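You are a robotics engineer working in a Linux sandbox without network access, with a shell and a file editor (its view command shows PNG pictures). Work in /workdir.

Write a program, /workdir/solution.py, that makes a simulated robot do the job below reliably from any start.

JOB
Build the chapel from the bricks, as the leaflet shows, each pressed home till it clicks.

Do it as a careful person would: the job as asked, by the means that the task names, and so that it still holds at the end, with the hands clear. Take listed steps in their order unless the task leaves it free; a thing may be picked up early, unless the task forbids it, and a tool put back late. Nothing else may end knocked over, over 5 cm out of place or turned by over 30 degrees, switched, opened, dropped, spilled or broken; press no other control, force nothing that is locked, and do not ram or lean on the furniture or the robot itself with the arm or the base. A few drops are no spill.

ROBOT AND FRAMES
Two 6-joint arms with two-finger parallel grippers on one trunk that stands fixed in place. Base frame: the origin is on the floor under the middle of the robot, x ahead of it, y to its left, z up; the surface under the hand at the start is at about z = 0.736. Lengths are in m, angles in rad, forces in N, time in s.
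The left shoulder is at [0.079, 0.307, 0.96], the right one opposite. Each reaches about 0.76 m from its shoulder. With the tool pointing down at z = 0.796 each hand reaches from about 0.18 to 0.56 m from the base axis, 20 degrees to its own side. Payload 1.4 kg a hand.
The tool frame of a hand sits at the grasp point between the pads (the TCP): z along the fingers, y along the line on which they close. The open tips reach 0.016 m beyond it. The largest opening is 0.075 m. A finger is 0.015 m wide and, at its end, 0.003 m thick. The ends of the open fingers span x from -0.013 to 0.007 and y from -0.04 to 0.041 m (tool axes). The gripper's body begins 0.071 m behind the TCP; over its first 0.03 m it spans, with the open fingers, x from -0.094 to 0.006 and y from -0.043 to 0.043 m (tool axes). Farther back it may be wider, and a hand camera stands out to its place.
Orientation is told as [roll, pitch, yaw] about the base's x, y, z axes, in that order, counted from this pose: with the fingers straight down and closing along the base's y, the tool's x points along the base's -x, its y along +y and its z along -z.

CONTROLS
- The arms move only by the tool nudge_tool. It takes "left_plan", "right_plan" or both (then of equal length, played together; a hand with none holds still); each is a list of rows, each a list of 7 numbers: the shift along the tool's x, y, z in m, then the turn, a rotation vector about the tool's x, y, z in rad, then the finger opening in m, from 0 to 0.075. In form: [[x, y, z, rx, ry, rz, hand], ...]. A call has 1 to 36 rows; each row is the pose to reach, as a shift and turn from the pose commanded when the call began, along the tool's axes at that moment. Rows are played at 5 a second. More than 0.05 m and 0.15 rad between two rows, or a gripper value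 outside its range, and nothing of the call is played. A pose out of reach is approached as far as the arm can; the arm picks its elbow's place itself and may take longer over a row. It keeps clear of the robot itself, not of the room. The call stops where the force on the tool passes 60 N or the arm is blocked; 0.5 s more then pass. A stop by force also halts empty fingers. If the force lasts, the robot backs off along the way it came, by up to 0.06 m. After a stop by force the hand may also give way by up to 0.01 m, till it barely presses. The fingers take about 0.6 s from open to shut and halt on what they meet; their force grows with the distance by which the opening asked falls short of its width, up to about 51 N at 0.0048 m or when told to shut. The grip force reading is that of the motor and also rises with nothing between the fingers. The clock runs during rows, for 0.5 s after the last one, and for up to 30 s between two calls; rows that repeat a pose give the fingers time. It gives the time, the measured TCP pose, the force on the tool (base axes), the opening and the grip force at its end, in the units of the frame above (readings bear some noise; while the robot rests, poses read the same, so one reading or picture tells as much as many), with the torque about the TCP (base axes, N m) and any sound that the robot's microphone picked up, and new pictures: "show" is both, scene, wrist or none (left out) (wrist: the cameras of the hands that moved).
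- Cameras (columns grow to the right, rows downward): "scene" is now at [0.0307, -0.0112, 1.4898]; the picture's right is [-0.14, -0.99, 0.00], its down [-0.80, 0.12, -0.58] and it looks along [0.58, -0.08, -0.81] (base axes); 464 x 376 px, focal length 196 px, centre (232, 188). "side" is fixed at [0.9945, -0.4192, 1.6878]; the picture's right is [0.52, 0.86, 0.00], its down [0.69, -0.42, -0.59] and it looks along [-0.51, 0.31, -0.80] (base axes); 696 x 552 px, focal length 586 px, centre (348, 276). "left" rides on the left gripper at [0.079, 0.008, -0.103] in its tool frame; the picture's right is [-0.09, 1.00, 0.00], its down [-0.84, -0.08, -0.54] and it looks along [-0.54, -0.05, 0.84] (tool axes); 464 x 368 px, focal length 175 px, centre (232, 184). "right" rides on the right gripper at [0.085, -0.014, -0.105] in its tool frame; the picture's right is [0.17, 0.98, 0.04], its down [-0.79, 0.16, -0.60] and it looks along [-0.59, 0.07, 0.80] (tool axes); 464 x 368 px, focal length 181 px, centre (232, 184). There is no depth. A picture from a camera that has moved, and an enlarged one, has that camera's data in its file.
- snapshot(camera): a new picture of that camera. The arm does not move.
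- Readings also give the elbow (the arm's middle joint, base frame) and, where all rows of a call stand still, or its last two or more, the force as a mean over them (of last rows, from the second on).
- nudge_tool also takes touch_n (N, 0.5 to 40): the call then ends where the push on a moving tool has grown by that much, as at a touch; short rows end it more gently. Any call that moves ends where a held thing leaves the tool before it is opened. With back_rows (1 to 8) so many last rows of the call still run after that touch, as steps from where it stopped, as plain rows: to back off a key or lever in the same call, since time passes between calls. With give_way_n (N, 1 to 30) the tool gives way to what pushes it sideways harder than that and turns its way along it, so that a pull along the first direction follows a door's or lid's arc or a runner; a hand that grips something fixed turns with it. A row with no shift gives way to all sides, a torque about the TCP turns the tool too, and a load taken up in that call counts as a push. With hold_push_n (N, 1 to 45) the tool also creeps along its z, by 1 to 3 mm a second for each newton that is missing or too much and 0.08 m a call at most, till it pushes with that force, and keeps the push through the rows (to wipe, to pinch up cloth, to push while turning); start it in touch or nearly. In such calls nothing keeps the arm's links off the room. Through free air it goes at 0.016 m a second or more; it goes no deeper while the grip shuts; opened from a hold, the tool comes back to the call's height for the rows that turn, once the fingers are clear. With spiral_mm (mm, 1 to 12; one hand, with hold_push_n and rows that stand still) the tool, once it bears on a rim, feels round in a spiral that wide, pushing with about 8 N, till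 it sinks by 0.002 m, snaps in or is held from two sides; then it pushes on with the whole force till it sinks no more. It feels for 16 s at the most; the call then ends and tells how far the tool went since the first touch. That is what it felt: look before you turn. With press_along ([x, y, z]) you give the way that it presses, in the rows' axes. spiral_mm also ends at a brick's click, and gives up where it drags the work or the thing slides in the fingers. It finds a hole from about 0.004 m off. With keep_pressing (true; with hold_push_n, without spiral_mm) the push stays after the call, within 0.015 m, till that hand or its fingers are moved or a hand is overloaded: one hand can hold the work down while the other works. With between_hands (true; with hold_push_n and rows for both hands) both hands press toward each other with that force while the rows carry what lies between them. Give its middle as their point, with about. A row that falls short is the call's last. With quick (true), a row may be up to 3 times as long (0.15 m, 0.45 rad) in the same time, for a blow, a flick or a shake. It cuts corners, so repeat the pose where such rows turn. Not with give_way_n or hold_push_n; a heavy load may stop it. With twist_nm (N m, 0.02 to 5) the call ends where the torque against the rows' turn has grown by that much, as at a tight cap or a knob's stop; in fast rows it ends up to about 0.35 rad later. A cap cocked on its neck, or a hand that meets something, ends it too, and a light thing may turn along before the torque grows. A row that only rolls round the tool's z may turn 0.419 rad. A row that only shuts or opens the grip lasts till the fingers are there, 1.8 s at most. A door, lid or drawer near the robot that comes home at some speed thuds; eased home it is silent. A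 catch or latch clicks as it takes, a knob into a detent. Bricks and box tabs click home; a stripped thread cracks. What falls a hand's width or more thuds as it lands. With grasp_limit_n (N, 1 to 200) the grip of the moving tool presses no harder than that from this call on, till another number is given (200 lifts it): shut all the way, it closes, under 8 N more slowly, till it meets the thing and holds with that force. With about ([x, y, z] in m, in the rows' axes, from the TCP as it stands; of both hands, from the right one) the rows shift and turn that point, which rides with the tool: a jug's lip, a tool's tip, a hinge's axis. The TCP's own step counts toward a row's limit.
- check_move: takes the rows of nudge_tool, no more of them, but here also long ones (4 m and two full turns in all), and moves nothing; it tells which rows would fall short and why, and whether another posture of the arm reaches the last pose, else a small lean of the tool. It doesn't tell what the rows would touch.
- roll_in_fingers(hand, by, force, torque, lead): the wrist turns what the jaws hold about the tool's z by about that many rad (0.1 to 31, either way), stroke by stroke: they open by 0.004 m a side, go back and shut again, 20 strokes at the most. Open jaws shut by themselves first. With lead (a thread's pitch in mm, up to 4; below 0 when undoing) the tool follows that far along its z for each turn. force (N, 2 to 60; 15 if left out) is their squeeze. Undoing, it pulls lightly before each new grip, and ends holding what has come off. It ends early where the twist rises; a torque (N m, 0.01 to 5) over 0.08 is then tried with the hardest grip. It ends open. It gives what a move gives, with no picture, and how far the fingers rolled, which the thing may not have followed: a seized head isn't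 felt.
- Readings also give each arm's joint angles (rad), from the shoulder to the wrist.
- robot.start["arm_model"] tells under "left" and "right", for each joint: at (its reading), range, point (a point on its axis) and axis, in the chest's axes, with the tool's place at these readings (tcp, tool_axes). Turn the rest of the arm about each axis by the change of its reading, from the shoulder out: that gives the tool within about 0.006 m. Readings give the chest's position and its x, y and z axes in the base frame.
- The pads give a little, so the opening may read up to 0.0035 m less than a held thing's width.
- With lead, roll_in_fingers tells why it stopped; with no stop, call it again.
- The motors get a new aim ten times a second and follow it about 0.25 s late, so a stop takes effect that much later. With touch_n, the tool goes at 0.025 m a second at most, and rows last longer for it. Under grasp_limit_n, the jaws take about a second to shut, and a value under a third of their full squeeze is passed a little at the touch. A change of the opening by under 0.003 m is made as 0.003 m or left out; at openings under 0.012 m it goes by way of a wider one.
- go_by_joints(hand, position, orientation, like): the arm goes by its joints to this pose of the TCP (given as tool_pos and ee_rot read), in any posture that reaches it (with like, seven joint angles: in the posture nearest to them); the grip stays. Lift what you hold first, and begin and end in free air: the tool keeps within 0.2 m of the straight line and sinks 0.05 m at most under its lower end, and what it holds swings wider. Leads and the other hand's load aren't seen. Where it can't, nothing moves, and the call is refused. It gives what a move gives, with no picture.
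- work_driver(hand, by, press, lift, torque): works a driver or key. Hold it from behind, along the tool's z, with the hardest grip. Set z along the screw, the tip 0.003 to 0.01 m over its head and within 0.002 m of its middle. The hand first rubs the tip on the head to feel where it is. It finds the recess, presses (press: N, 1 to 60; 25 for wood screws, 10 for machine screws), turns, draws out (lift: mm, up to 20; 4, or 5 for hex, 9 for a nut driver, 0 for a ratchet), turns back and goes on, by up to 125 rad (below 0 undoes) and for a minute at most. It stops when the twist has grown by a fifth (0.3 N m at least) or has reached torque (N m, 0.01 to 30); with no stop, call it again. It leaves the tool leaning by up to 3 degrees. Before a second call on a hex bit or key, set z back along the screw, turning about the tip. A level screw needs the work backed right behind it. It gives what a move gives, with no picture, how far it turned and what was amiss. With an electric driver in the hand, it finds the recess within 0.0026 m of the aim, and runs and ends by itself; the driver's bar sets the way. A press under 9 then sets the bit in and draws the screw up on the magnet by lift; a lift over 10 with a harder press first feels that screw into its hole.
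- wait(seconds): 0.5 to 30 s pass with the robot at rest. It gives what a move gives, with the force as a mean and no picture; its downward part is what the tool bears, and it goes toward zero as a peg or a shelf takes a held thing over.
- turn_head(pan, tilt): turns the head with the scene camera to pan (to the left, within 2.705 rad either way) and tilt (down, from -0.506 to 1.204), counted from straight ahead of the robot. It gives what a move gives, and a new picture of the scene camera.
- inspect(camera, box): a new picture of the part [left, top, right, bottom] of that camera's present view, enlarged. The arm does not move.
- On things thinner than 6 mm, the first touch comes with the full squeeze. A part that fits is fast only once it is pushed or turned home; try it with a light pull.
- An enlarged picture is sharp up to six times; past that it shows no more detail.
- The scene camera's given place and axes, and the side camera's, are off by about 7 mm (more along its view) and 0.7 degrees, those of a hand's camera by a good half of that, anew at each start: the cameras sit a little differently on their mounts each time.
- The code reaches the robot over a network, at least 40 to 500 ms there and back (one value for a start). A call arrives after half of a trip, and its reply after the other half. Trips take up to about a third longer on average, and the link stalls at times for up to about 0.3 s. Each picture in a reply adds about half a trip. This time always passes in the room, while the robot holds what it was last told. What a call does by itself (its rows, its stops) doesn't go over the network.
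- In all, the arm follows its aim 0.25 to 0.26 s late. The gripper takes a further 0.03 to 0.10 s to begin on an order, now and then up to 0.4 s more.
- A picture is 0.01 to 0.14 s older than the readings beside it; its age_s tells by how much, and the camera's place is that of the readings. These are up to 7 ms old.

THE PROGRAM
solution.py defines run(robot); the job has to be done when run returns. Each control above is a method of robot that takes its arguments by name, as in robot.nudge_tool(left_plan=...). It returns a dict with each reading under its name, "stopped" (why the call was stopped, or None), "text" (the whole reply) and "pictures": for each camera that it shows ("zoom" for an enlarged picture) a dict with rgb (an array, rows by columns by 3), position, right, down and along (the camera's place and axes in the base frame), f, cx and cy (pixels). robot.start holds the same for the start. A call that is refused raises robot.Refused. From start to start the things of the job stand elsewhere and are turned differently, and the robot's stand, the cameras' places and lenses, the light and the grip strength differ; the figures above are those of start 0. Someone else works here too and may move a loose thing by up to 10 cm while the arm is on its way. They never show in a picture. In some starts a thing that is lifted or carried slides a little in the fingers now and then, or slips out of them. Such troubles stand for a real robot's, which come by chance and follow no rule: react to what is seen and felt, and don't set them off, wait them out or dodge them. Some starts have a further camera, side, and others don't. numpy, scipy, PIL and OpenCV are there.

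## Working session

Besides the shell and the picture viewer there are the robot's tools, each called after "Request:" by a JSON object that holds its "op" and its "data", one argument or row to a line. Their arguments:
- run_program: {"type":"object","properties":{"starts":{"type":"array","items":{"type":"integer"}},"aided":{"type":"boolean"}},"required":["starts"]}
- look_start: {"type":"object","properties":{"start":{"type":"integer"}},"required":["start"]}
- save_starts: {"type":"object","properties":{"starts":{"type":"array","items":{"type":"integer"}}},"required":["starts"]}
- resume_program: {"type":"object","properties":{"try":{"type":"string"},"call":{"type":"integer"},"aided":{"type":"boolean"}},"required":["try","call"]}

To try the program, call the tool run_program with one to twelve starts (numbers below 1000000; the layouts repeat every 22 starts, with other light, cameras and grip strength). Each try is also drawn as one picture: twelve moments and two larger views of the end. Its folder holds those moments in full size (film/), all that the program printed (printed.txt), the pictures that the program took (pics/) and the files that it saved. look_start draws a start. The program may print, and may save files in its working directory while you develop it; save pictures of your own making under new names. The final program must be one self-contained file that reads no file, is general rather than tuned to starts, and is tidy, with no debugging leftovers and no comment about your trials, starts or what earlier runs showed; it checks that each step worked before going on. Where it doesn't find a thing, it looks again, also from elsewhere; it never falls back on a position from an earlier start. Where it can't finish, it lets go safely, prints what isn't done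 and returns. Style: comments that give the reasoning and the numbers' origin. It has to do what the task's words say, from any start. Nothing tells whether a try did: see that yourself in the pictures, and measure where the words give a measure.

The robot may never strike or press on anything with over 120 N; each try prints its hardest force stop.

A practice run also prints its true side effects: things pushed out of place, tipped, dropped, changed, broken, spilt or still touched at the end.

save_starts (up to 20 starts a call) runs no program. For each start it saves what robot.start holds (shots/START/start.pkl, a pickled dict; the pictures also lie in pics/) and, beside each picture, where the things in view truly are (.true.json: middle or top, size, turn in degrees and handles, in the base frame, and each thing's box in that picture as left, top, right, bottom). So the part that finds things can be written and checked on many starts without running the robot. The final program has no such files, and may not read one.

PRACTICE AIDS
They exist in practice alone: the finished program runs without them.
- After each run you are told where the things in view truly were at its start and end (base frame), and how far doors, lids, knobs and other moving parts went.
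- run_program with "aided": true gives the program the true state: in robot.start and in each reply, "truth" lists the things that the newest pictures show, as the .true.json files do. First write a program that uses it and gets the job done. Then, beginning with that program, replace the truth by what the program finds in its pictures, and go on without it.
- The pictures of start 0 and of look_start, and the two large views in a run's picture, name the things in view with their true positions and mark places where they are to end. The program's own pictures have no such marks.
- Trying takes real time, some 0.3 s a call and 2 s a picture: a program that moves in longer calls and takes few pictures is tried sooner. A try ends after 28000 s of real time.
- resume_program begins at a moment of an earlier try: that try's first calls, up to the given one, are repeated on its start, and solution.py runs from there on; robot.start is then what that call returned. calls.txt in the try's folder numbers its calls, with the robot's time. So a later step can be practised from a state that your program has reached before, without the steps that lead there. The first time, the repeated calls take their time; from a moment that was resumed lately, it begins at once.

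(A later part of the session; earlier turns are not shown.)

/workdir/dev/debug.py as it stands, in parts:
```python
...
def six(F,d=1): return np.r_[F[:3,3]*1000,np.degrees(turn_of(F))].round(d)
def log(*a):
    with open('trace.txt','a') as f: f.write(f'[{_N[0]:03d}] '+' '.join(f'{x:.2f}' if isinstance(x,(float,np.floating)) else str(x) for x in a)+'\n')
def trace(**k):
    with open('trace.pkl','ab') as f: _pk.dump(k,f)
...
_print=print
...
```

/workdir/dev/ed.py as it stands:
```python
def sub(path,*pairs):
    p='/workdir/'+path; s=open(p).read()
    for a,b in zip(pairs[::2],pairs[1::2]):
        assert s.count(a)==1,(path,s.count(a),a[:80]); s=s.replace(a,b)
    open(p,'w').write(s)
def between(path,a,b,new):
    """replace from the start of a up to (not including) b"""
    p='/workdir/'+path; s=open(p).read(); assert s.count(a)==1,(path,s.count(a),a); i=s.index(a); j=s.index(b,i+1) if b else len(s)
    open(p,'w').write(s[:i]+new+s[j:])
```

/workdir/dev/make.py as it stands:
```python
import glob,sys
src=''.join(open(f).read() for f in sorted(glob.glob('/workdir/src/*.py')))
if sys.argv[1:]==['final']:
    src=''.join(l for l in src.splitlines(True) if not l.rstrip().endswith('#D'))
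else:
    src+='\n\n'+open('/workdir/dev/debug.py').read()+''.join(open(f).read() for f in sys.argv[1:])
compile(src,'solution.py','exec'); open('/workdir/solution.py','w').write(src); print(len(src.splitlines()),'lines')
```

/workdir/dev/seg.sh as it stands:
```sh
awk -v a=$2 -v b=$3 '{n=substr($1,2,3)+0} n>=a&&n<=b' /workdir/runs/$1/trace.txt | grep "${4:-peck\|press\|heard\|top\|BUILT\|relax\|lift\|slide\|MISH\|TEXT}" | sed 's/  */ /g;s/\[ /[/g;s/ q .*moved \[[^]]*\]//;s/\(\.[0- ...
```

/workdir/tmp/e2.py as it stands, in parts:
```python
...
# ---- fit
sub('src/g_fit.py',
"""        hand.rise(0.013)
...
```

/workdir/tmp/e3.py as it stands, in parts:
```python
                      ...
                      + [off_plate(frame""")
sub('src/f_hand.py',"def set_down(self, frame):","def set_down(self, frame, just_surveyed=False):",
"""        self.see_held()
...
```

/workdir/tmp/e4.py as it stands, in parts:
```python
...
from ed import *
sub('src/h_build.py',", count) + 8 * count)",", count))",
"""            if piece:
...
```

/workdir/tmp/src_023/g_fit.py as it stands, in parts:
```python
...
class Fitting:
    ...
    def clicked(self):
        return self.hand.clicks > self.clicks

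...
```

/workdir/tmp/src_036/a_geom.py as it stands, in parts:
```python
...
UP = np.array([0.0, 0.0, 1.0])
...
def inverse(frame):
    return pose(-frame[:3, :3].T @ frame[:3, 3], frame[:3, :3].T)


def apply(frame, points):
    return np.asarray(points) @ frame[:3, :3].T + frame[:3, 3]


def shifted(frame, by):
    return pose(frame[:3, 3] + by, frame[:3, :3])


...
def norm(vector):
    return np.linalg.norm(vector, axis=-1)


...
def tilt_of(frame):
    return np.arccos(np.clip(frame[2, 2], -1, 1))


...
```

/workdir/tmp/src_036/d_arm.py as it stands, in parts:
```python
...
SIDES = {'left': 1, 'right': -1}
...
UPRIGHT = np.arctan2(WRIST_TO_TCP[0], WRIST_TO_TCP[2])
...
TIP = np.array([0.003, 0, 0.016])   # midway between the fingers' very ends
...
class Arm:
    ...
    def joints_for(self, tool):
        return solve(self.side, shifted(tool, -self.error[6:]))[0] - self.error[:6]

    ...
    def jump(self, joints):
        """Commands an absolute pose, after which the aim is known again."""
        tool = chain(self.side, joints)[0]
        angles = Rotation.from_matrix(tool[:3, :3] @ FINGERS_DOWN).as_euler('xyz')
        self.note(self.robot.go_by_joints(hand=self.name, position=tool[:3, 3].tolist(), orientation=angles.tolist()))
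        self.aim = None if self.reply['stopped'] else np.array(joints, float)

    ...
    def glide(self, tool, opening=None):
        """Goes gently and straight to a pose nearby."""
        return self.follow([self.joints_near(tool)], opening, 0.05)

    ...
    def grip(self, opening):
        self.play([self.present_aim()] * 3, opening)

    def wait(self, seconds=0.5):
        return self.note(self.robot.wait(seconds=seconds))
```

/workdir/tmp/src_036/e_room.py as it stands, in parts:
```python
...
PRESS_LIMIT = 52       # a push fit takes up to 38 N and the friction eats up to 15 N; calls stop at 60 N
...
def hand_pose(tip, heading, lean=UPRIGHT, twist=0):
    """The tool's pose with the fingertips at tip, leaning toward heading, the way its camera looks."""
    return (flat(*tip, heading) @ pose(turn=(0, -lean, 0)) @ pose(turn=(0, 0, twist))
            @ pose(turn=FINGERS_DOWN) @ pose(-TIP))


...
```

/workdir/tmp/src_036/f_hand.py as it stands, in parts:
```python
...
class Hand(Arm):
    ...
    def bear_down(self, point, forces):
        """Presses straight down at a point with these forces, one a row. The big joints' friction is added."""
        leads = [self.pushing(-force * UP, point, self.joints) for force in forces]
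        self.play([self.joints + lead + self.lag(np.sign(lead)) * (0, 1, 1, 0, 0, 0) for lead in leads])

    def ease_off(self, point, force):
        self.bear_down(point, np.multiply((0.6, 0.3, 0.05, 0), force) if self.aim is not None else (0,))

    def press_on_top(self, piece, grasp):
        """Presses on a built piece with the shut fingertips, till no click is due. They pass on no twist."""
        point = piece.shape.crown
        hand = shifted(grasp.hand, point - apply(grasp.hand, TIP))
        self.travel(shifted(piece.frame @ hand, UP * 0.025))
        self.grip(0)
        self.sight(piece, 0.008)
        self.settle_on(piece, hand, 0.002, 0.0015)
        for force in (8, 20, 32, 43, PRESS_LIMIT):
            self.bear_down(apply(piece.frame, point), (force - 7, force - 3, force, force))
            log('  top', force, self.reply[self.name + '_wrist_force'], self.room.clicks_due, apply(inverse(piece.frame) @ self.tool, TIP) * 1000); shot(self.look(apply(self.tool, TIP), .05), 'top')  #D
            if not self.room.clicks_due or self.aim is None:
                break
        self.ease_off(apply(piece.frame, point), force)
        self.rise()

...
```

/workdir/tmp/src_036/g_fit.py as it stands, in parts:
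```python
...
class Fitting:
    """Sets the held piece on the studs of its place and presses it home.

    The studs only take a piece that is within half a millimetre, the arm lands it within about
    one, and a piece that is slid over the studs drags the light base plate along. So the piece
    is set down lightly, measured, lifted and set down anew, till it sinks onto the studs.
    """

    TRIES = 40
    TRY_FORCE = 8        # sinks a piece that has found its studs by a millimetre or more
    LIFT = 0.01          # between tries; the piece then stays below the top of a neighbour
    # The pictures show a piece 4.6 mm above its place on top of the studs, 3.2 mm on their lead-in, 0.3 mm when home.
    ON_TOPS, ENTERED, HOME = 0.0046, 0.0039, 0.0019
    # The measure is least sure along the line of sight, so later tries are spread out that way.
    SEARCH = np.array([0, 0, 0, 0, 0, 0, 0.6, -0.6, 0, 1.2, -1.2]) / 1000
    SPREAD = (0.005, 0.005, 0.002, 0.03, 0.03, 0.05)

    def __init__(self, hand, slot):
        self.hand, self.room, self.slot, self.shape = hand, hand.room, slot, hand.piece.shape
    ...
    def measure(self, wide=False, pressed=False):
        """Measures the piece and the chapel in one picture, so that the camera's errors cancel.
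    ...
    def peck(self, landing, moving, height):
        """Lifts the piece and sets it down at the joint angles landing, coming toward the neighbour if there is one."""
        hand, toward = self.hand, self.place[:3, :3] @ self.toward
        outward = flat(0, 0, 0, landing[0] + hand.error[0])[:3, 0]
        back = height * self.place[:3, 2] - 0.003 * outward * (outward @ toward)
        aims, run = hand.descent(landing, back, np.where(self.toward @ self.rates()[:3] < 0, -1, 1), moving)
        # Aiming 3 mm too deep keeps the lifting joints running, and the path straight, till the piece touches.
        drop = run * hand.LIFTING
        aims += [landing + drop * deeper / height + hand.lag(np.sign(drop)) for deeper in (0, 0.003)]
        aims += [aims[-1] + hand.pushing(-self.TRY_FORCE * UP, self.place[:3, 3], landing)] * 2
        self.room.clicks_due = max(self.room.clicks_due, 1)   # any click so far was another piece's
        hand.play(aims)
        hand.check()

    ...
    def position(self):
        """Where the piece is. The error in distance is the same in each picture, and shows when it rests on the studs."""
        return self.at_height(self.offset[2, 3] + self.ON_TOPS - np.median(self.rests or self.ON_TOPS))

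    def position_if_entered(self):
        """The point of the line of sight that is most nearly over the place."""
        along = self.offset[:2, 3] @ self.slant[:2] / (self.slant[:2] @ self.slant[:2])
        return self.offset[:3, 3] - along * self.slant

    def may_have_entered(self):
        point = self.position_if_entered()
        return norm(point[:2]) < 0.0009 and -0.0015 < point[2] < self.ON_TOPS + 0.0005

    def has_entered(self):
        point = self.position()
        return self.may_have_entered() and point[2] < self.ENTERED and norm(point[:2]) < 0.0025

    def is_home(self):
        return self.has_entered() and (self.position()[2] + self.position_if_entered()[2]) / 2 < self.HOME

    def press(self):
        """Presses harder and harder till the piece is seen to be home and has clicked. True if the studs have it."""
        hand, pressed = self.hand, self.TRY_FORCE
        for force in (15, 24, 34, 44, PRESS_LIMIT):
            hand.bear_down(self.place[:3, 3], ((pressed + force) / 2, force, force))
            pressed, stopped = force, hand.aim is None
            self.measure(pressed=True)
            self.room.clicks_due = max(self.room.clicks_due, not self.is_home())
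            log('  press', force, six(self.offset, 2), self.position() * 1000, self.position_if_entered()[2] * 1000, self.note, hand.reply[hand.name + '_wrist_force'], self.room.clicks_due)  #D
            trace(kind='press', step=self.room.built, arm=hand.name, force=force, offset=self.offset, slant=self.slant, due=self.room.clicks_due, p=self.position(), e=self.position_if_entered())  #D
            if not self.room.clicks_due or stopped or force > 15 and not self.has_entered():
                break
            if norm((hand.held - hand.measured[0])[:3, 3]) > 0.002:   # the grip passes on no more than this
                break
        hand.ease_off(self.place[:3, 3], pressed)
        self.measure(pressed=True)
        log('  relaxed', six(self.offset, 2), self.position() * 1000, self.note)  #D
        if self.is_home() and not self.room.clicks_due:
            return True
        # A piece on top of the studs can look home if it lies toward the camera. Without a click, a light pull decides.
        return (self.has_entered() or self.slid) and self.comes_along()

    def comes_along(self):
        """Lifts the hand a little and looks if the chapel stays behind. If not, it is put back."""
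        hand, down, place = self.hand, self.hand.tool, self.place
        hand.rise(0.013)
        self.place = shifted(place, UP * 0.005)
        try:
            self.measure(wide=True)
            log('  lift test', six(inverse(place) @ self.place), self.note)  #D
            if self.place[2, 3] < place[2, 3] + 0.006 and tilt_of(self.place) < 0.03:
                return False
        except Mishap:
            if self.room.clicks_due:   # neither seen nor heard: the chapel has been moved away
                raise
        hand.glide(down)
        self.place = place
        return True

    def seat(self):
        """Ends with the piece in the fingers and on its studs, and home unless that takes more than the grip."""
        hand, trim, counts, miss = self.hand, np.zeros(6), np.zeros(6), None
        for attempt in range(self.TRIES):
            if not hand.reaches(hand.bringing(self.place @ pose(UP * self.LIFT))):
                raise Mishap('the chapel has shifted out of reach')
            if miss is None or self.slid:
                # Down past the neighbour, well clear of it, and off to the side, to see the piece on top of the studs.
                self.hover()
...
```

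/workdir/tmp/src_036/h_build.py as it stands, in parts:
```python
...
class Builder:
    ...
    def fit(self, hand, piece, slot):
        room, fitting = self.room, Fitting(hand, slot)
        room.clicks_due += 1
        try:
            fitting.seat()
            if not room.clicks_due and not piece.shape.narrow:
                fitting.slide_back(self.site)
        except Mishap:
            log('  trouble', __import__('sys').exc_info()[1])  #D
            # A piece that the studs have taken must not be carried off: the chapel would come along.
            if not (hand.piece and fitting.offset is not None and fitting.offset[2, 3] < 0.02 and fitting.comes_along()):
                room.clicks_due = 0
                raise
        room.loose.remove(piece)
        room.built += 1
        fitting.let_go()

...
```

Request:
{"op": "resume_program", "data": {
  "try": "036_start66",
  "call": 852
}}

```text
start 66: the program crashed; ended at 1449 s after 0 calls; force stops 0; side effects: chapel is still touched; picture: runs/039_start66/film.png
truly, at the start (base frame, m): green base plate middle [0.572, -0.075, 0.741], turned -28.0 degrees; beige two-by-two building tile middle [0.429, -0.218, 0.739], turned 3.0 degrees; brown two-by-two brick middle [0.44, 0.075, 0.747], turned 77.0 degrees; grey two-by-three brick middle [0.382, 0.309, 0.747], turned -48.0 degrees; grey two-by-three brick middle [0.258, -0.33, 0.747], turned -103.0 degrees; blue two-by-three brick middle [0.399, -0.082, 0.747], turned 89.0 degrees; brown two-by-two brick middle [0.671, -0.446, 0.747], turned -164.0 degrees; purple two-by-three brick middle [0.572, 0.095, 0.747], turned 56.0 degrees; white two-by-four brick middle [0.467, -0.425, 0.747], turned -125.0 degrees; white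 two-by-four brick middle [0.573, -0.545, 0.747], turned -68.0 degrees; red two-by-three sloped brick middle [0.343, 0.111, 0.747], turned 89.0 degrees; white two-by-two brick middle [0.593, -0.362, 0.747], turned 6.0 degrees; red two-by-three sloped brick middle [0.272, 0.031, 0.747], turned -46.0 degrees; light blue two-by-two brick middle [0.54, -0.157, 0.747], turned 18.0 degrees; red two-by-two building plate middle [0.538, -0.262, 0.741], turned -134.0 degrees; yellow one-by-two brick middle [0.368, 0.041, 0.747], turned -133.0 degrees
truly, at the end (base frame, m): green base plate middle [0.332, -0.084, 0.741], turned -75.0 degrees; beige two-by-two building tile middle [0.317, -0.088, 0.745], turned 105.0 degrees; brown two-by-two brick middle [0.347, -0.08, 0.754], turned 15.0 degrees; grey two-by-three brick middle [0.358, -0.118, 0.754], turned -75.0 degrees; grey two-by-three brick middle [0.337, -0.041, 0.754], turned -75.0 degrees; blue two-by-three brick middle [0.337, -0.041, 0.773], turned 105.0 degrees; brown two-by-two brick middle [0.348, -0.08, 0.773], turned -75.0 degrees; purple two-by-three brick middle [0.358, -0.118, 0.773], turned 105.0 degrees; white two-by-four brick middle [0.339, -0.049, 0.792], turned -75.0 degrees; white two-by-four brick middle [0.356, -0.111, 0.792], turned 105.0 degrees; red two-by-three sloped brick middle [0.358, -0.118, 0.812], turned -75.0 degrees; white two-by-two brick middle [0.348, -0.08, 0.811], turned 105.0 degrees; red two-by-three sloped brick middle [0.337, -0.041, 0.811], turned 105.0 degrees; light blue two-by-two brick middle [0.348, -0.08, 0.831], turned 15.0 degrees; red two-by-two building plate middle [0.348, -0.08, 0.843], turned -165.0 degrees; yellow one-by-two brick middle [0.34, -0.082, 0.856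], turned 105.0 degrees
Traceback (most recent call last):
  File "solution.py", line 2615, in run
    b = Builder(robot)
  File "solution.py", line 2287, in __init__
    self.hands = self.room.arms = [Hand(robot, name, self.room) for name in SIDES]
                                   ~~~~^^^^^^^^^^^^^^^^^^^^^^^^
  File "solution.py", line 1725, in __init__
    super().__init__(robot, name, room)
    ~~~~~~~~~~~~~~~~^^^^^^^^^^^^^^^^^^^
  File "solution.py", line 1020, in __init__
    self.lens = robot.start['pictures'][name]
                ~~~~~~~~~~~~~~~~~~~~~~~^^^^^^
KeyError: 'left'
```

```bash
cd /workdir && sed -i 's/^    b = Builder(robot)/    robot.start["pictures"] = {n: robot.snapshot(camera=n)["pictures"][n] for n in SIDES}\n    b = Builder(robot)/' dev/exp8.py && python3 dev/make.py dev/exp8.py; sed -n 85,215p src/e_room.py
```

```text
2645 lines
    return None


# ---------------------------------------------------------------- how to hold things

# hand is the tool's pose in the piece's frame; width is what the fingers shut on, opening what they come with.
# turned, if the piece is to be set down on another face, is its shape and the same grasp as they will be then.
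Grasp = namedtuple('Grasp', 'hand width opening lean turned', defaults=[None])
LOOK_HEIGHT = 0.04     # from this far above a grasp the open fingers clear the loose bricks
HOVER_HEIGHT = 0.034   # a brick held this far above its place clears the studs of its neighbour
PRESS_LIMIT = 52       # a push fit takes up to 38 N and the friction eats up to 15 N; calls stop at 60 N
# Leaning the hand outward lengthens the reach; standing it up keeps its camera off the robot's body.
CARRY_LEANS = (UPRIGHT, *np.radians([25, 0, 33, -12, 40, -25, 45, 50]))
TURN_LEANS = np.radians([-33, 50])   # any further, and the gripper's body or its camera comes too near the table
SWINGS = np.radians([0, 40, -40, 80, -80, 110, -110])


def hand_pose(tip, heading, lean=UPRIGHT, twist=0):
    """The tool's pose with the fingertips at tip, leaning toward heading, the way its camera looks."""
    return (flat(*tip, heading) @ pose(turn=(0, -lean, 0)) @ pose(turn=(0, 0, twist))
            @ pose(turn=FINGERS_DOWN) @ pose(-TIP))


def tip_overhang(lean):
    """How far the fingers' lowest corner lies below TIP, as found by touching the table."""
    return 0.004 * abs(np.sin(lean)) + 0.0007 * np.cos(lean)


def grasps_of(shape, lean=UPRIGHT, crosswise=False):
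    """The ways to hold an upright piece by its long sides; with crosswise, by its ends too."""
    grasps = []
    for quarter in range(4):
        length, width = shape.half[::-1] if quarter % 2 else shape.half
        if width <= length or crosswise:
            # On a brick the fingers stay above the studs beside its place; on a thin piece, just off the ground.
            thin = shape.height == THIN or shape.sloped and quarter % 2
            lowest = 0.0013 if thin else 0.0058 if shape.sloped or lean > UPRIGHT else 0.0075
            middle = (0.003 if shape.sloped and not thin else 0, 0, lowest + tip_overhang(lean))
            reach = -0.002 if lean < 0.7 else min(0.010 - length, 0.0)   # at full stretch, take the near end
            hand = flat(*middle, quarter * np.pi / 2) @ hand_pose((reach, 0, 0), 0, lean)
            grasps.append(Grasp(hand, 2 * width, min(2 * width + 0.02, WIDEST), lean))
    return grasps


def toward_end(shape, grasp, end):
    """The grasp moved to 8 mm from one end of the piece (1), or from the other (-1)."""
    along = np.cross(grasp.hand[:3, 1], UP)
    return grasp._replace(hand=shifted(grasp.hand, end * along * max(np.abs(along[:2]) @ shape.half - 0.008, 0)))


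def grip_height(shape, lean):
    """How high the fingertips are to be on a piece that may have fallen over."""
    if shape.top < 0.012 or shape.kind.sloped and abs(shape.rest[2, 2]) > 0.5:
        return 0.0013 + tip_overhang(lean)
    return max(shape.top - 0.015, 0.007)


def fallen_grasps(shape, lean, turning=False):
    """The ways to hold a fallen piece across the axis of a quarter turn toward upright; with turning, to make that turn."""
    grasps = []
    for goal in sorted([shape.kind] + falls(shape.kind, alike=True), key=lambda goal: goal.top):
        then = shape.rest @ inverse(goal.rest)   # the frame of the next way to lie, in that of the present one
        up = then[:3, 2]
        if abs(up[2]) < 0.01 and goal.rest[2, 2] > shape.rest[2, 2] + 0.5:
            tip = UP * grip_height(shape, lean) + up * (grip_height(goal, 0) + up @ then[:3, 3])
            for way in (-np.sign(lean),) if turning else (1, -1):
                hand = hand_pose(tip, np.arctan2(way * up[1], way * up[0]), lean)
                width = np.ptp(shape.corners @ hand[:3, 1])
                grasp = Grasp(hand, width, min(width + 0.026, WIDEST), lean)
                after = grasp._replace(hand=inverse(then) @ hand, lean=lean + way * np.pi / 2)
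                grasps.append(grasp._replace(turned=(goal, after)) if turning else grasp)
    return grasps


def chapel_grasps(built, lean):
    """The ways to hold the base plate with so many pieces on it."""
    if built > 1:   # by the topmost piece, as near to the middle as that reaches
        shape, _, slot = CHAPEL[built - 1]
        inward = np.clip(inverse(slot)[0, 3], 0.01 - shape.half[0], shape.half[0] - 0.01)
        return [grasp._replace(hand=slot @ pose((inward, 0, 0)) @ grasp.hand)
                for grasp in grasps_of(shape, lean) if abs(grasp.hand[1, 1]) > 0.5]
    if lean <= 0:   # the fingers' slanted edges would come down on the studs
        return []
    # The plate is too wide for the hand, so it is pinched by two studs that lie diagonally, clear of the tile.
    across = np.sqrt(2) * PITCH
    # Each fingertip comes down on the plate midway between four studs; leaning shifts its outline back.
    tip = (0.005 * lean - 0.0026, 0, tip_overhang(lean) - 0.001)
    return [Grasp(flat(0, built * PITCH, THIN, heading) @ hand_pose(tip, 0, lean),
                  across + 2 * STUD_RADIUS, 2 * across - 0.0035, lean) for heading in np.pi / 4 * np.arange(1, 8, 2)]


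def facing(arm, grasp, spot, swing):
    """The pose of a piece at spot that has the hand which holds it heading outward, but for swing."""
    heading = np.arctan2(*arm.outward(spot)[1::-1]) + swing
    # The leans span a little less than a quarter turn; a turned piece that is held low tips the rest of the way by itself.
    short = (grasp.lean - np.clip(grasp.lean, *TURN_LEANS)) * (apply(grasp.hand, TIP)[2] < 0.012)
    return flat(*spot, heading - np.arctan2(-grasp.hand[0, 1], grasp.hand[1, 1])) @ pose(turn=short * grasp.hand[:3, 1])


def can_take(arm, frame, grasp, boxes):
    tool = frame @ grasp.hand
    if any(norm((tool - other)[:3, 3]) < 0.015 and norm(turn_of(inverse(tool) @ other)) < 0.1 for other in arm.failed):
        return False
    sight = np.pad(np.linspace(arm.mount[:3, 3], 0.3 * arm.mount[:3, 3], 12), ((0, 0), (0, 1)))   # the camera has to see the piece
    return (all(fits(arm, shifted(tool, UP * lift), grasp.opening, boxes) for lift in (0, LOOK_HEIGHT))
            and boxes.gap(carried(tool, sight)) > 0)


def can_build(arm, place, grasp):
    """Whether the arm can hover over a place and press on it, with aims that then lie far beneath the tool."""
    tool = place @ grasp.hand
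    if not (arm.reaches(tool, 0.01) and arm.reaches(shifted(tool, UP * HOVER_HEIGHT), 0.006)):
        return False
    joints, hand = arm.joints_for(tool), hand_balls(arm, grasp.width + 0.016)
    pressing = joints + arm.pushing(-UP * PRESS_LIMIT, place[:3, 3], joints)
    return all(ROBOT_BODY.gap(carried(chain(arm.side, angles)[0], hand)) > 0.015 for angles in (joints, pressing))


def same_places(step):
    """A step's place on the base plate, in each turn that looks the same."""
    return [step.slot @ flat(0, 0, 0, turn) for turn in np.arange(0, 2 * np.pi - 0.1, step.shape.period)]


# ---------------------------------------------------------------- the table and what to move where

class Piece:
    def __init__(self, shape, colour, frame):
        self.shape, self.colour, self.frame = shape, colour, frame
        self.name, self.sort = f'{colour} {shape.kind.name}', (shape.kind, colour)
        self.surveyed = True   # the pose is the head's, not a hand's
        self.perched = False   # it lies on something or leans against it
```

Request:
{"op": "resume_program", "data": {
  "try": "036_start66",
  "call": 852
}}

```text
start 66: the program ran to its end; ended at 1744 s after 243 calls; force stops 0; side effects: chapel is still touched; picture: runs/040_start66/film.png
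truly, at the start (base frame, m): green base plate middle [0.572, -0.075, 0.741], turned -28.0 degrees; beige two-by-two building tile middle [0.429, -0.218, 0.739], turned 3.0 degrees; brown two-by-two brick middle [0.44, 0.075, 0.747], turned 77.0 degrees; grey two-by-three brick middle [0.382, 0.309, 0.747], turned -48.0 degrees; grey two-by-three brick middle [0.258, -0.33, 0.747], turned -103.0 degrees; blue two-by-three brick middle [0.399, -0.082, 0.747], turned 89.0 degrees; brown two-by-two brick middle [0.671, -0.446, 0.747], turned -164.0 degrees; purple two-by-three brick middle [0.572, 0.095, 0.747], turned 56.0 degrees; white two-by-four brick middle [0.467, -0.425, 0.747], turned -125.0 degrees; white two-by-four brick middle [0.573, -0.545, 0.747], turned -68.0 degrees; red two-by-three sloped brick middle [0.343, 0.111, 0.747], turned 89.0 degrees; white two-by-two brick middle [0.593, -0.362, 0.747], turned 6.0 degrees; red two-by-three sloped brick middle [0.272, 0.031, 0.747], turned -46.0 degrees; light blue two-by-two brick middle [0.54, -0.157, 0.747], turned 18.0 degrees; red two-by-two building plate middle [0.538, -0.262, 0.741], turned -134.0 degrees; yellow one-by-two brick middle [0.368, 0.041, 0.747], turned -133.0 degrees
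truly, at the end (base frame, m): green base plate middle [0.332, -0.082, 0.741], turned -75.0 degrees; beige two-by-two building tile middle [0.316, -0.087, 0.745], turned 105.0 degrees; brown two-by-two brick middle [0.347, -0.078, 0.754], turned 15.0 degrees; grey two-by-three brick middle [0.358, -0.117, 0.754], turned -75.0 degrees; grey two-by-three brick middle [0.336, -0.04, 0.754], turned -75.0 degrees; blue two-by-three brick middle [0.336, -0.04, 0.773], turned 105.0 degrees; brown two-by-two brick middle [0.347, -0.078, 0.773], turned -75.0 degrees; purple two-by-three brick middle [0.357, -0.117, 0.773], turned 105.0 degrees; white two-by-four brick middle [0.339, -0.047, 0.792], turned -75.0 degrees; white two-by-four brick middle [0.355, -0.109, 0.792], turned 105.0 degrees; red two-by-three sloped brick middle [0.357, -0.117, 0.811], turned -75.0 degrees; white two-by-two brick middle [0.347, -0.078, 0.811], turned 105.0 degrees; red two-by-three sloped brick middle [0.336, -0.04, 0.811], turned 105.0 degrees; light blue two-by-two brick middle [0.347, -0.078, 0.831], turned 15.0 degrees; red two-by-two building plate middle [0.347, -0.078, 0.843], turned -165.0 degrees; yellow one-by-two brick middle [0.339, -0.08, 0.856], turned 105.0 degrees
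left on chapel
  prev (30, np.float64(0.123), np.float64(0.392), array([ 0.  ,  0.18,  0.12,  0.09, -0.04,  0.  ]), 30.0, 29.2)
   40 d 0.16 0.516 [ 0.    0.25  0.16  0.11 -0.05  0.01] 39.8 3.9 stopped in row 1 (left hand): the arm was blocked; the commanded pose is now the measured one
  last ok (30, np.float64(0.123), np.float64(0.392), array([ 0.  ,  0.18,  0.12,  0.09, -0.04,  0.  ]), 30.0, 29.2)
right 0.28 0.25865519330962394 [0.0, 0.2, 14.2]
   22 STOP None
  last ok (18, np.float64(0.05), np.float64(0.149), array([-0.  ,  0.08,  0.05,  0.02,  0.  , -0.  ]), 23.4, 23.5)
right 0.38 0.25865519330962394 [-1.3, 1.0, 10.2]
  prev (57, np.float64(0.181), np.float64(0.516), array([ 0.  ,  0.28,  0.16,  0.08,  0.01, -0.  ]), 56.1, 57.1)
   58 d 0.183 0.523 [-0.    0.28  0.16  0.09  0.02 -0.  ] 56.8 57.5 None
  last ok (57, np.float64(0.181), np.float64(0.516), array([ 0.  ,  0.28,  0.16,  0.08,  0.01, -0.  ]), 56.1, 57.1)
right 0.46 0.25865519330962394 [-0.3, -1.6, 5.2]
   54 STOP stopped in row 3 (right hand): the arm was blocked (hand on something outside); the commanded pose is now the measured one
  last ok (53, np.float64(0.214), np.float64(0.563), array([-0.  ,  0.31,  0.17,  0.08,  0.01, -0.  ]), 53.3, 53.5)
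right 0.42 0 [0.4, 0.0, 1.2]
  prev (57, np.float64(0.169), np.float64(0.177), array([ 0.  ,  0.31,  0.14, -0.27,  0.01,  0.  ]), 57.4, 58.1)
   58 d 0.172 0.182 [ 0.    0.32  0.14 -0.27  0.01  0.  ] 58.5 58.1 None
  last ok (57, np.float64(0.169), np.float64(0.177), array([ 0.  ,  0.31,  0.14, -0.27,  0.01,  0.  ]), 57.4, 58.1)
```

```bash
cd /workdir && for x in "66 233 246" "66 330 345" "69 136 146" "69 270 279" "70 349 360" "67 93 102"; do set -- $x; echo == $x; sh dev/seg.sh 036_start$1 $2 $3; done
```

```text
== 66 233 246
[233] peck 2 234 [0.2 0.1 0.4 -0.1 0.3 -0.1] [0.1 0.1 0.5 ] 
[234] press 15 [0.2 0.1 0.3 -0.1 0.2 -0.1] [0.1 0.1 0.4 ] 0.5 [0.6, -0.4, 21.6] 1
[235] press 24 [0.1 0.1 0.3 -0.1 0.1 -0.1] [0.0 0.1 0.4] 0.5 [-0.3, -1.1, 24.6] 1
[236] press 34 [0.1 0.1 0.3 -0.1 0.1 -0.1] [0.0 0.1 0.4] 0.5 [-0.7, -1.1, 35.5] 1
[237] press 44 [0.1 0.1 0.2 -0.1 0.0 -0.1] [0.0 0.1 0.3] 0.4 [-2.7, -2.4, 43.5] 1
[238] press 52 [0.1 0.1 0.2 -0.1 -0.0 -0.2] [0.0 0.1 0.3] 0.4 [-2.0, -2.3, 53.1] 1
[239] relaxed [0.2 0.1 0.2 -0.1 0.0 -0.2] [0.1 0.1 0.3]
[240] lift test [-2.5 -1.5 10.9 -0.2 0.1 0.1]
[240] heard 'pop'
[241] lift test [-2.4 -0.9 1.6 0.2 -0.6 0.2]
[245] heard 'click'
[245] top 8 [0.7, -0.8, 9.4] 1 [2.3 -1.3 20.9]
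[246] heard 'click'
[246] top 20 [-2.6, -0.2, 24.6] 0 [3.5 -2.5 18.3]

== 66 330 345
[330] peck 3 1234 [0.5 -0.4 0.4 0. -0.0 -0.5] [1.0 -0.5 -0.0] 
[330] heard 'click'
[331] press 15 [0.2 -0.2 0.6 0.1 -0.0 -0.3] [0.7 -0.3 0.1] 0.9 [-0.8, 1.1, 15.1] 1
[332] press 24 [0.1 -0.3 0.7 0.2 -0.1 -0.4] [0.6 -0.3 0.2] 0.8 [-1.2, -0.1, 26.3] 1
[333] press 34 [0.2 -0.3 0.5 0.2 -0.3 -0.4] [0.7 -0.3 -0.0] 0.7 [-0.5, 1.9, 35.2] 1
[334] press 44 [0.0 -0.2 0.5 0.2 -0.3 -0.3] [0.5 -0.3 0.0] 0.5 [0.8, 0.1, 48.8] 1
[335] press 52 [-0.2 -0.2 0.8 0.2 -0.3 -0.3] [0.3 -0.2 0.3] 0.6 [0.6, 0.2, 54.5] 1
[336] relaxed [0.6 -0.3 0.1 0.3 -0.3 -0.5] [1.1 -0.4 -0.3]
[337] lift test [-2.9 -0.7 5.9 -0.1 0.6 -0.2]
[337] heard 'pop'
[338] peck 4 1234 [-1.3 0.1 1.6 -0.5 0.9 -0.3] [-0.8 0.0 1.0] 
[339] press 15 [-0.8 -0. 1.6 -0.3 0.9 -0.5] [-0.2 -0.0 1.0] 0.8 [0.5, 0.8, 19.8] 2
[340] press 24 [-0.9 0.0 1.4 -0.3 0.8 -0.4] [-0.4 -0.0 0.9] 0.5 [0.5, 0.9, 27.5] 2
[341] press 34 [-0.7 -0.0 1.4 -0.2 0.7 -0.4] [-0.2 -0.1 0.9] 0.7 [-0.9, 1.2, 34.9] 2
[342] press 44 [-0.6 -0.0 1.0 -0.2 0.8 -0.4 ] [-0.1 -0.1 0.5] 0.4 [-1.9, 3.6, 43.1] 2
[342] TEXT nudge_tool stopped in row 3 (left hand): the arm was blocked; the commanded pose is now the measure
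[343] press 52 [-0.7 0. 1.4 -0.2 0.7 -0.4] [-0.1 -0.0 0.9] 0.8 [-0.3, 0.6, 6.0] 2
[344] relaxed [-0.9 -0.0 1.4 -0.2 0.7 -0.4] [-0.4 -0.0 0.8]
[345] lift test [-1.6 -0.4 6. -0.3 0.7 -0.1]

== 69 136 146
[136] press 15 [-0.0 -0.2 3.3 0.1 0.2 -0.1] [-0.0 -0.2 3.3] 3.2 [0.7, -0.2, 21.7] 1
[137] press 24 [-0.1 -0.2 3.4 0.1 0.2 -0.1] [-0.1 -0.2 3.4] 3.2 [-0.8, 1.0, 25.6] 1
[138] press 34 [-0.0 -0.2 3.3 0.1 0.2 -0.1] [-0.0 -0.2 3.3] 3.2 [0.0, 1.6, 36.2] 1
[139] press 44 [-0.0 -0.2 3.2 0.1 0.1 -0.1] [-0.0 -0.2 3.2] 3.2 [-2.1, 3.1, 44.5] 1
[139] heard 'click'
[140] press 52 [3.4 -0.2 -2.6 0.1 0.1 -0.2] [3.4 -0.2 -2.6] 0.3 [0.9, 0.5, 50.5] True
[141] relaxed [3.4 -0.2 -2.6 0.0 0.1 -0.2] [3.4 -0.2 -2.6]
[142] lift test [-2.1 -2.3 9.6 -0.4 0.7 -0.1]
[142] heard 'pop'
[143] lift test [-2.4 -1.9 0.9 0.1 0. -0. ]
[146] top 8 [1.0, -0.2, 8.8] 2 [-1.6 -1.1 20.1]

== 69 270 279
[270] press 24 [-0.0 -0.0 0.8 0.2 0.1 -0.1] [0.5 0.0 0.3 ] 0.8 [0.8, -0.9, 26.2] 1
[271] press 34 [-0.0 0. 0.7 0.2 0.1 -0.1] [0.5 0.0 0.1] 0.6 [0.3, -1.6, 33.6] 1
[272] press 44 [-0.2 0.0 0.5 0.1 0.2 -0.1] [0.4 0.0 -0.0] 0.3 [-0.4, 0.3, 44.3] 1
[273] press 52 [-0.2 -0.0 0.4 0.2 0.2 -0.1] [0.4 0.0 -0.1] 0.1 [-1.5, -0.4, 48.9] 1
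[274] relaxed [-0.2 -0.0 0.4 0.2 0.2 -0.0] [0.4 0.0 -0.1]
[275] lift test [-6.5 4.7 5.8 1. 1.1 -0.2]
[275] heard 'pop'
[276] peck 7 1234 [0.4 -0.2 0.2 0.7 1.3 0.1] [1.0 -0.2 -0.3] 
[277] press 15 [-0. -0.8 1.3 2.4 1.4 0.1] [0.6 -0.8 0.7] 1.2 [-1.4, -0.5, 19.4] 2
[278] press 24 [-0.0 -0.9 1.3 2.4 1.4 0.1] [0.6 -0.8 0.7] 1.2 [0.5, -0.6, 25.3] 2
[279] relaxed [0.0 -0.8 1.3 2.4 1.4 0.1] [0.6 -0.8 0.7]

== 70 349 360
[349] press 15 [-0.6 0.2 1.4 -0.4 0.2 -0.2] [0.1 0.1 0.5] 0.7 [0.3, 1.8, 16.9] 1
[350] press 24 [-0.6 0.1 1.4 -0.3 0.2 -0.2] [0.1 0.0 0.6] 0.7 [0.2, 1.2, 25.5] 1
[351] press 34 [-0.5 0.1 1.3 -0.3 0.2 -0.1] [0.3 0.0 0.5] 0.8 [-0.9, 1.2, 34.2] 1
[352] press 44 [-0.5 0.1 1.2 -0.3 0.2 -0.1] [0.3 0.0 0.4] 0.7 [-2.6, 3.2, 42.9] 1
[353] press 52 [-0.5 0.1 1.3 -0.3 0.2 -0.2] [0.2 0. 0.5 ] 0.7 [-1.7, 2.1, 48.9] 1
[354] relaxed [-0.2 0.2 1.1 -0.5 0.3 -0.1] [0.6 0.1 0.3]
[355] lift test [-0.5 0.3 10.4 -0.2 0.2 0.2]
[355] heard 'pop, click'
[356] lift test [-2.7 -1.1 1. 0.1 -0.2 0. ]

== 67 93 102
[093] peck 0 123456 [1.9 5.6 4.0 0.5 -0.0 -0. ] [1.2 5.6 4.6 ] 
[094] peck 1 1234 [0.8 2.8 4.0 0.6 -0.0 -0.3] [0.2 2.7 4.6 ] 
[095] peck 2 1234 [0.7 0.1 0.7 0.5 -0.1 0.1] [0.0 0.0 1.3] 
[095] heard 'click'
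[096] press 15 [0.6 0.1 -0.2 0.4 -0.2 0.1] [0.0 0.0 0.3] 0.3 [0.9, 1.6, 17.7] 0
[097] relaxed [0.6 0.1 -0.2 0.4 -0.2 0.1] [0.0 0.0 0.3]
[097] heard 'pop'
[098] lift test [0.3 -0.2 1.5 -0.2 0. -0.1]
[101] top 8 [1.2, 1.1, 9.0] 1 [1.8 -1.9 20.1]
[102] heard 'click'
[102] top 20 [2.2, 0.2, 20.6] 0 [3.9 -3.3 17.1]
```

```bash
cd /workdir && cat dev/ed.py && python3 - <<'E'
import sys; sys.path.insert(0,'dev')
from ed import *
sub('src/f_hand.py','''    def ease_off(self, point, force):
        self.bear_down(point, np.multiply((0.6, 0.3, 0.05, 0), force) if self.aim is not None else (0,))
''','''    def press(self, point, force):
        """Presses for a second, and goes back to a light touch in the same call.

        An arm that is left pressing hard may drop its aim without telling. The next rows, which count
        from that aim, would then fling it upward.
        """
        self.bear_down(point, TOUCH + (force - TOUCH) * np.array([0.4, 0.7, 0.9, 1, 1, 1, 1, 1, 0.6, 0.25, 0]))

    def ease_off(self, point):
        self.bear_down(point, np.multiply((1, 0.5, 0.1, 0), TOUCH) if self.aim is not None else (0,))
''',
'''        for force in (8, 20, 32, 43, PRESS_LIMIT):
            self.bear_down(apply(piece.frame, point), (force - 7, force - 3, force, force))
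''','''        self.bear_down(apply(piece.frame, point), np.multiply((0.1, 0.6, 1, 1), TOUCH))
        for force in PRESSES:
            self.press(apply(piece.frame, point), force)
''',
'''        self.ease_off(apply(piece.frame, point), force)''','''        self.ease_off(apply(piece.frame, point))''')
sub('src/e_room.py','''PRESS_LIMIT = 52       # a push fit takes up to 38 N and the friction eats up to 15 N; calls stop at 60 N
''','''TOUCH = 8              # N; sinks a piece that has found its studs by a millimetre or more
PRESSES = (15, 25, 36, 46, 54)   # a push fit takes up to 38 N and the friction eats up to 15 N; calls stop at 60 N
''','-UP * PRESS_LIMIT','-UP * PRESSES[-1]')
sub('src/g_fit.py','''    TRY_FORCE = 8        # sinks a piece that has found its studs by a millimetre or more
''','','-self.TRY_FORCE * UP','-TOUCH * UP')
between('src/g_fit.py','    def is_home(self):','    def seat(self):','''    def is_home(self):
        sunk = self.position_if_entered()[2]
        if not self.room.clicks_due and self.may_have_entered() and sunk < 0.0012:   # the click makes up for the distance
            return True
        return self.has_entered() and (self.position()[2] + sunk) / 2 < self.HOME

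    def press(self):
        """Presses harder and harder till the piece is seen to be home and has clicked. True if the studs have it."""
        hand = self.hand
        for force in PRESSES:
            hand.press(self.place[:3, 3], force)
            stopped = hand.aim is None
            self.measure(pressed=True)
            self.room.clicks_due = max(self.room.clicks_due, int(not self.is_home()))
            log('  press', force, six(self.offset, 2), self.position() * 1000, self.position_if_entered()[2] * 1000, self.note, hand.reply[hand.name + '_wrist_force'], self.room.clicks_due, 'SLID' * int(self.slid))  #D
            trace(kind='press', step=self.room.built, arm=hand.name, force=force, offset=self.offset, slant=self.slant, due=self.room.clicks_due, p=self.position(), e=self.position_if_entered())  #D
            if not self.room.clicks_due or stopped or force > PRESSES[0] and not self.has_entered():
                break
            if norm((hand.held - hand.measured[0])[:3, 3]) > 0.002:   # the grip passes on no more than this
                break
        hand.ease_off(self.place[:3, 3])
        self.measure(pressed=True)
        log('  relaxed', six(self.offset, 2), self.position() * 1000, self.note)  #D
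        # A piece on top of the studs can look home if it lies toward the camera and its distance is in doubt.
        # Without a click, a light pull decides then.
        if self.is_home() and (not self.room.clicks_due or self.rests and not self.slid):
            return True
        return (self.has_entered() or self.slid) and self.comes_along()

    def comes_along(self):
        """Lifts the hand a little and looks if the chapel stays behind. If not, it is put back."""
        hand, place, height, rise = self.hand, self.place, self.offset[2, 3], 0.01
        hand.rise(0.013)
        self.place = shifted(place, UP * 0.005)
        try:
            self.measure(wide=True)
            rise = self.place[2, 3] - place[2, 3]
            log('  lift test', six(inverse(place) @ self.place), (self.offset[2, 3] - height) * 1000, self.note)  #D
            if rise < self.offset[2, 3] - height and tilt_of(self.place) < 0.03:
                return False
        except Mishap:
            if self.room.clicks_due:   # neither seen nor heard: the chapel has been moved away
                raise
        hand.rise(0.002 - rise)   # pushed against the table by its topmost piece, the chapel might come apart
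        self.place = shifted(self.place, UP * (place[2, 3] - self.place[2, 3]))
        return True

''')
sub('src/h_build.py','''            if not (hand.piece and fitting.offset is not None and fitting.offset[2, 3] < 0.02 and fitting.comes_along()):
                room.clicks_due = 0
                raise
''','''            taken = False
            with suppress(Mishap):
                taken = hand.piece and fitting.offset is not None and fitting.offset[2, 3] < 0.02 and fitting.comes_along()
            if not taken:
                room.clicks_due = 0
                raise
''')
E
grep -n "PRESS_LIMIT\|TRY_FORCE" src/*.py dev/*.py
```

```text
def sub(path,*pairs):
    p='/workdir/'+path; s=open(p).read()
    for a,b in zip(pairs[::2],pairs[1::2]):
        assert s.count(a)==1,(path,s.count(a),a[:80]); s=s.replace(a,b)
    open(p,'w').write(s)
def between(path,a,b,new):
    """replace from the start of a up to (not including) b"""
    p='/workdir/'+path; s=open(p).read(); assert s.count(a)==1,(path,s.count(a),a); i=s.index(a); j=s.index(b,i+1) if b else len(s)
    open(p,'w').write(s[:i]+new+s[j:])
```

```bash
cd /workdir && python3 - <<'E'
import sys; sys.path.insert(0,'dev')
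from ed import *
sub('src/g_fit.py','self.hand, self.place, self.offset[2, 3], 0.01','self.hand, self.place, min(self.offset[2, 3], self.ON_TOPS), 0.01')
E
cat > dev/exp8.py <<'E'
def run(robot):
    robot.start["pictures"] = {n: robot.snapshot(camera=n)["pictures"][n] for n in SIDES}
    b = Builder(robot)
    L, R = b.hands
    L.opening = 0
    def ramp(h, point):
        F = lambda: h.reply[h.name + '_wrist_force']
        h.bear_down(point, (4, 8, 8)); out = [F()]
        for force in PRESSES:
            h.press(point, force); out.append((F(), h.reply['stopped']))
        _print('  ', out)
        h.press(point, PRESSES[-2])
        h.bear_down(point, TOUCH + (PRESSES[-1] - TOUCH) * np.array([0.4, 0.7, 0.9, 1, 1])); _print('   peak', F(), h.reply['stopped'])
        if h.aim is not None: h.bear_down(point, (40, 25, 8))
        h.ease_off(point); _print('   eased', F())
    L.wait(); L.aim = None
    for radius, lean in ((0.33, UPRIGHT), (0.40, UPRIGHT), (0.46, UPRIGHT)):
        tool = hand_pose((0.06 + radius * np.cos(-.2), -0.3 + radius * np.sin(-.2), 0.76), -.2, lean)
        R.jump(R.joints_for(shifted(tool, UP * 0.08))); R.grip(0)
        R.glide(shifted(tool, -UP * 0.025))
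        _print('right', radius, lean, R.reply['right_wrist_force'])
        ramp(R, apply(R.tool, TIP))
        R.rise(0.06)
    _print('left on chapel')
    ramp(L, apply(L.tool, TIP))
E
python3 dev/make.py dev/exp8.py
```

```text
2655 lines
```

Request:
{"op": "resume_program", "data": {
  "try": "036_start66",
  "call": 852
}}

```text
start 66: the program ran to its end; ended at 1581 s after 56 calls; force stops 0; side effects: chapel is still touched; picture: runs/041_start66/film.png
truly, at the start (base frame, m): green base plate middle [0.572, -0.075, 0.741], turned -28.0 degrees; beige two-by-two building tile middle [0.429, -0.218, 0.739], turned 3.0 degrees; brown two-by-two brick middle [0.44, 0.075, 0.747], turned 77.0 degrees; grey two-by-three brick middle [0.382, 0.309, 0.747], turned -48.0 degrees; grey two-by-three brick middle [0.258, -0.33, 0.747], turned -103.0 degrees; blue two-by-three brick middle [0.399, -0.082, 0.747], turned 89.0 degrees; brown two-by-two brick middle [0.671, -0.446, 0.747], turned -164.0 degrees; purple two-by-three brick middle [0.572, 0.095, 0.747], turned 56.0 degrees; white two-by-four brick middle [0.467, -0.425, 0.747], turned -125.0 degrees; white two-by-four brick middle [0.573, -0.545, 0.747], turned -68.0 degrees; red two-by-three sloped brick middle [0.343, 0.111, 0.747], turned 89.0 degrees; white two-by-two brick middle [0.593, -0.362, 0.747], turned 6.0 degrees; red two-by-three sloped brick middle [0.272, 0.031, 0.747], turned -46.0 degrees; light blue two-by-two brick middle [0.54, -0.157, 0.747], turned 18.0 degrees; red two-by-two building plate middle [0.538, -0.262, 0.741], turned -134.0 degrees; yellow one-by-two brick middle [0.368, 0.041, 0.747], turned -133.0 degrees
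truly, at the end (base frame, m): green base plate middle [0.33, -0.081, 0.741], turned -75.0 degrees; beige two-by-two building tile middle [0.315, -0.085, 0.745], turned 105.0 degrees; brown two-by-two brick middle [0.345, -0.077, 0.754], turned 15.0 degrees; grey two-by-three brick middle [0.356, -0.115, 0.754], turned -75.0 degrees; grey two-by-three brick middle [0.335, -0.038, 0.754], turned -75.0 degrees; blue two-by-three brick middle [0.335, -0.038, 0.773], turned 105.0 degrees; brown two-by-two brick middle [0.345, -0.077, 0.773], turned -75.0 degrees; purple two-by-three brick middle [0.356, -0.115, 0.773], turned 105.0 degrees; white two-by-four brick middle [0.337, -0.046, 0.792], turned -75.0 degrees; white two-by-four brick middle [0.354, -0.108, 0.792], turned 105.0 degrees; red two-by-three sloped brick middle [0.356, -0.115, 0.811], turned -75.0 degrees; white two-by-two brick middle [0.345, -0.077, 0.811], turned 105.0 degrees; red two-by-three sloped brick middle [0.335, -0.038, 0.811], turned 105.0 degrees; light blue two-by-two brick middle [0.345, -0.077, 0.831], turned 15.0 degrees; red two-by-two building plate middle [0.345, -0.077, 0.843], turned -165.0 degrees; yellow one-by-two brick middle [0.338, -0.079, 0.856], turned 105.0 degrees
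right 0.33 0.25865519330962394 [0.0, -0.3, 5.6]
   [[0.4, -1.1, 11.6], ([-0.1, -1.1, 17.7], None), ([-0.1, 1.3, 19.1], None), ([-0.4, 0.0, 18.4], None), ([0.8, 0.0, 18.8], None), ([-0.8, 0.2, 19.3], None)]
   peak [2.0, -0.7, 49.6] None
   eased [-0.8, -1.3, 6.0]
right 0.4 0.25865519330962394 [-1.6, -0.7, 8.5]
   [[0.9, -0.4, 11.0], ([-0.1, -0.1, 16.4], None), ([0.8, 1.9, 19.4], None), ([-1.9, 0.6, 17.7], None), ([0.4, 0.9, 17.5], None), ([-0.5, 1.2, 18.5], None)]
   peak [1.9, -1.0, 50.7] None
   eased [-0.3, 1.0, 6.4]
right 0.46 0.25865519330962394 [-0.9, 0.1, 8.2]
   [[-0.1, -0.2, 10.1], ([0.0, -0.3, 15.6], None), ([-1.0, 2.7, 15.9], None), ([0.5, 1.0, 14.6], None), ([0.4, 0.7, 17.5], None), ([-0.4, 1.1, 14.2], None)]
   peak [2.4, 0.0, 50.2] None
   eased [-2.3, 1.0, 4.6]
left on chapel
   [[0.2, 0.9, 8.9], ([-1.6, 1.0, 12.8], None), ([-3.0, 2.2, 9.5], None), ([1.4, -3.4, 14.9], None), ([-0.9, 1.2, 15.8], None), ([-1.3, 0.7, 13.0], None)]
   peak [-1.1, 0.9, 48.7] None
   eased [-1.0, 0.9, 3.8]
```

```bash
cd /workdir && python3 dev/make.py && rm -rf tmp/src_042 && cp -r src tmp/src_042 && python3 -m pyflakes solution.py 2>/dev/null | head; df -h . | tail -1
```

```text
2630 lines
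/dev/vda        252G  9.6G   72G  12% /
```

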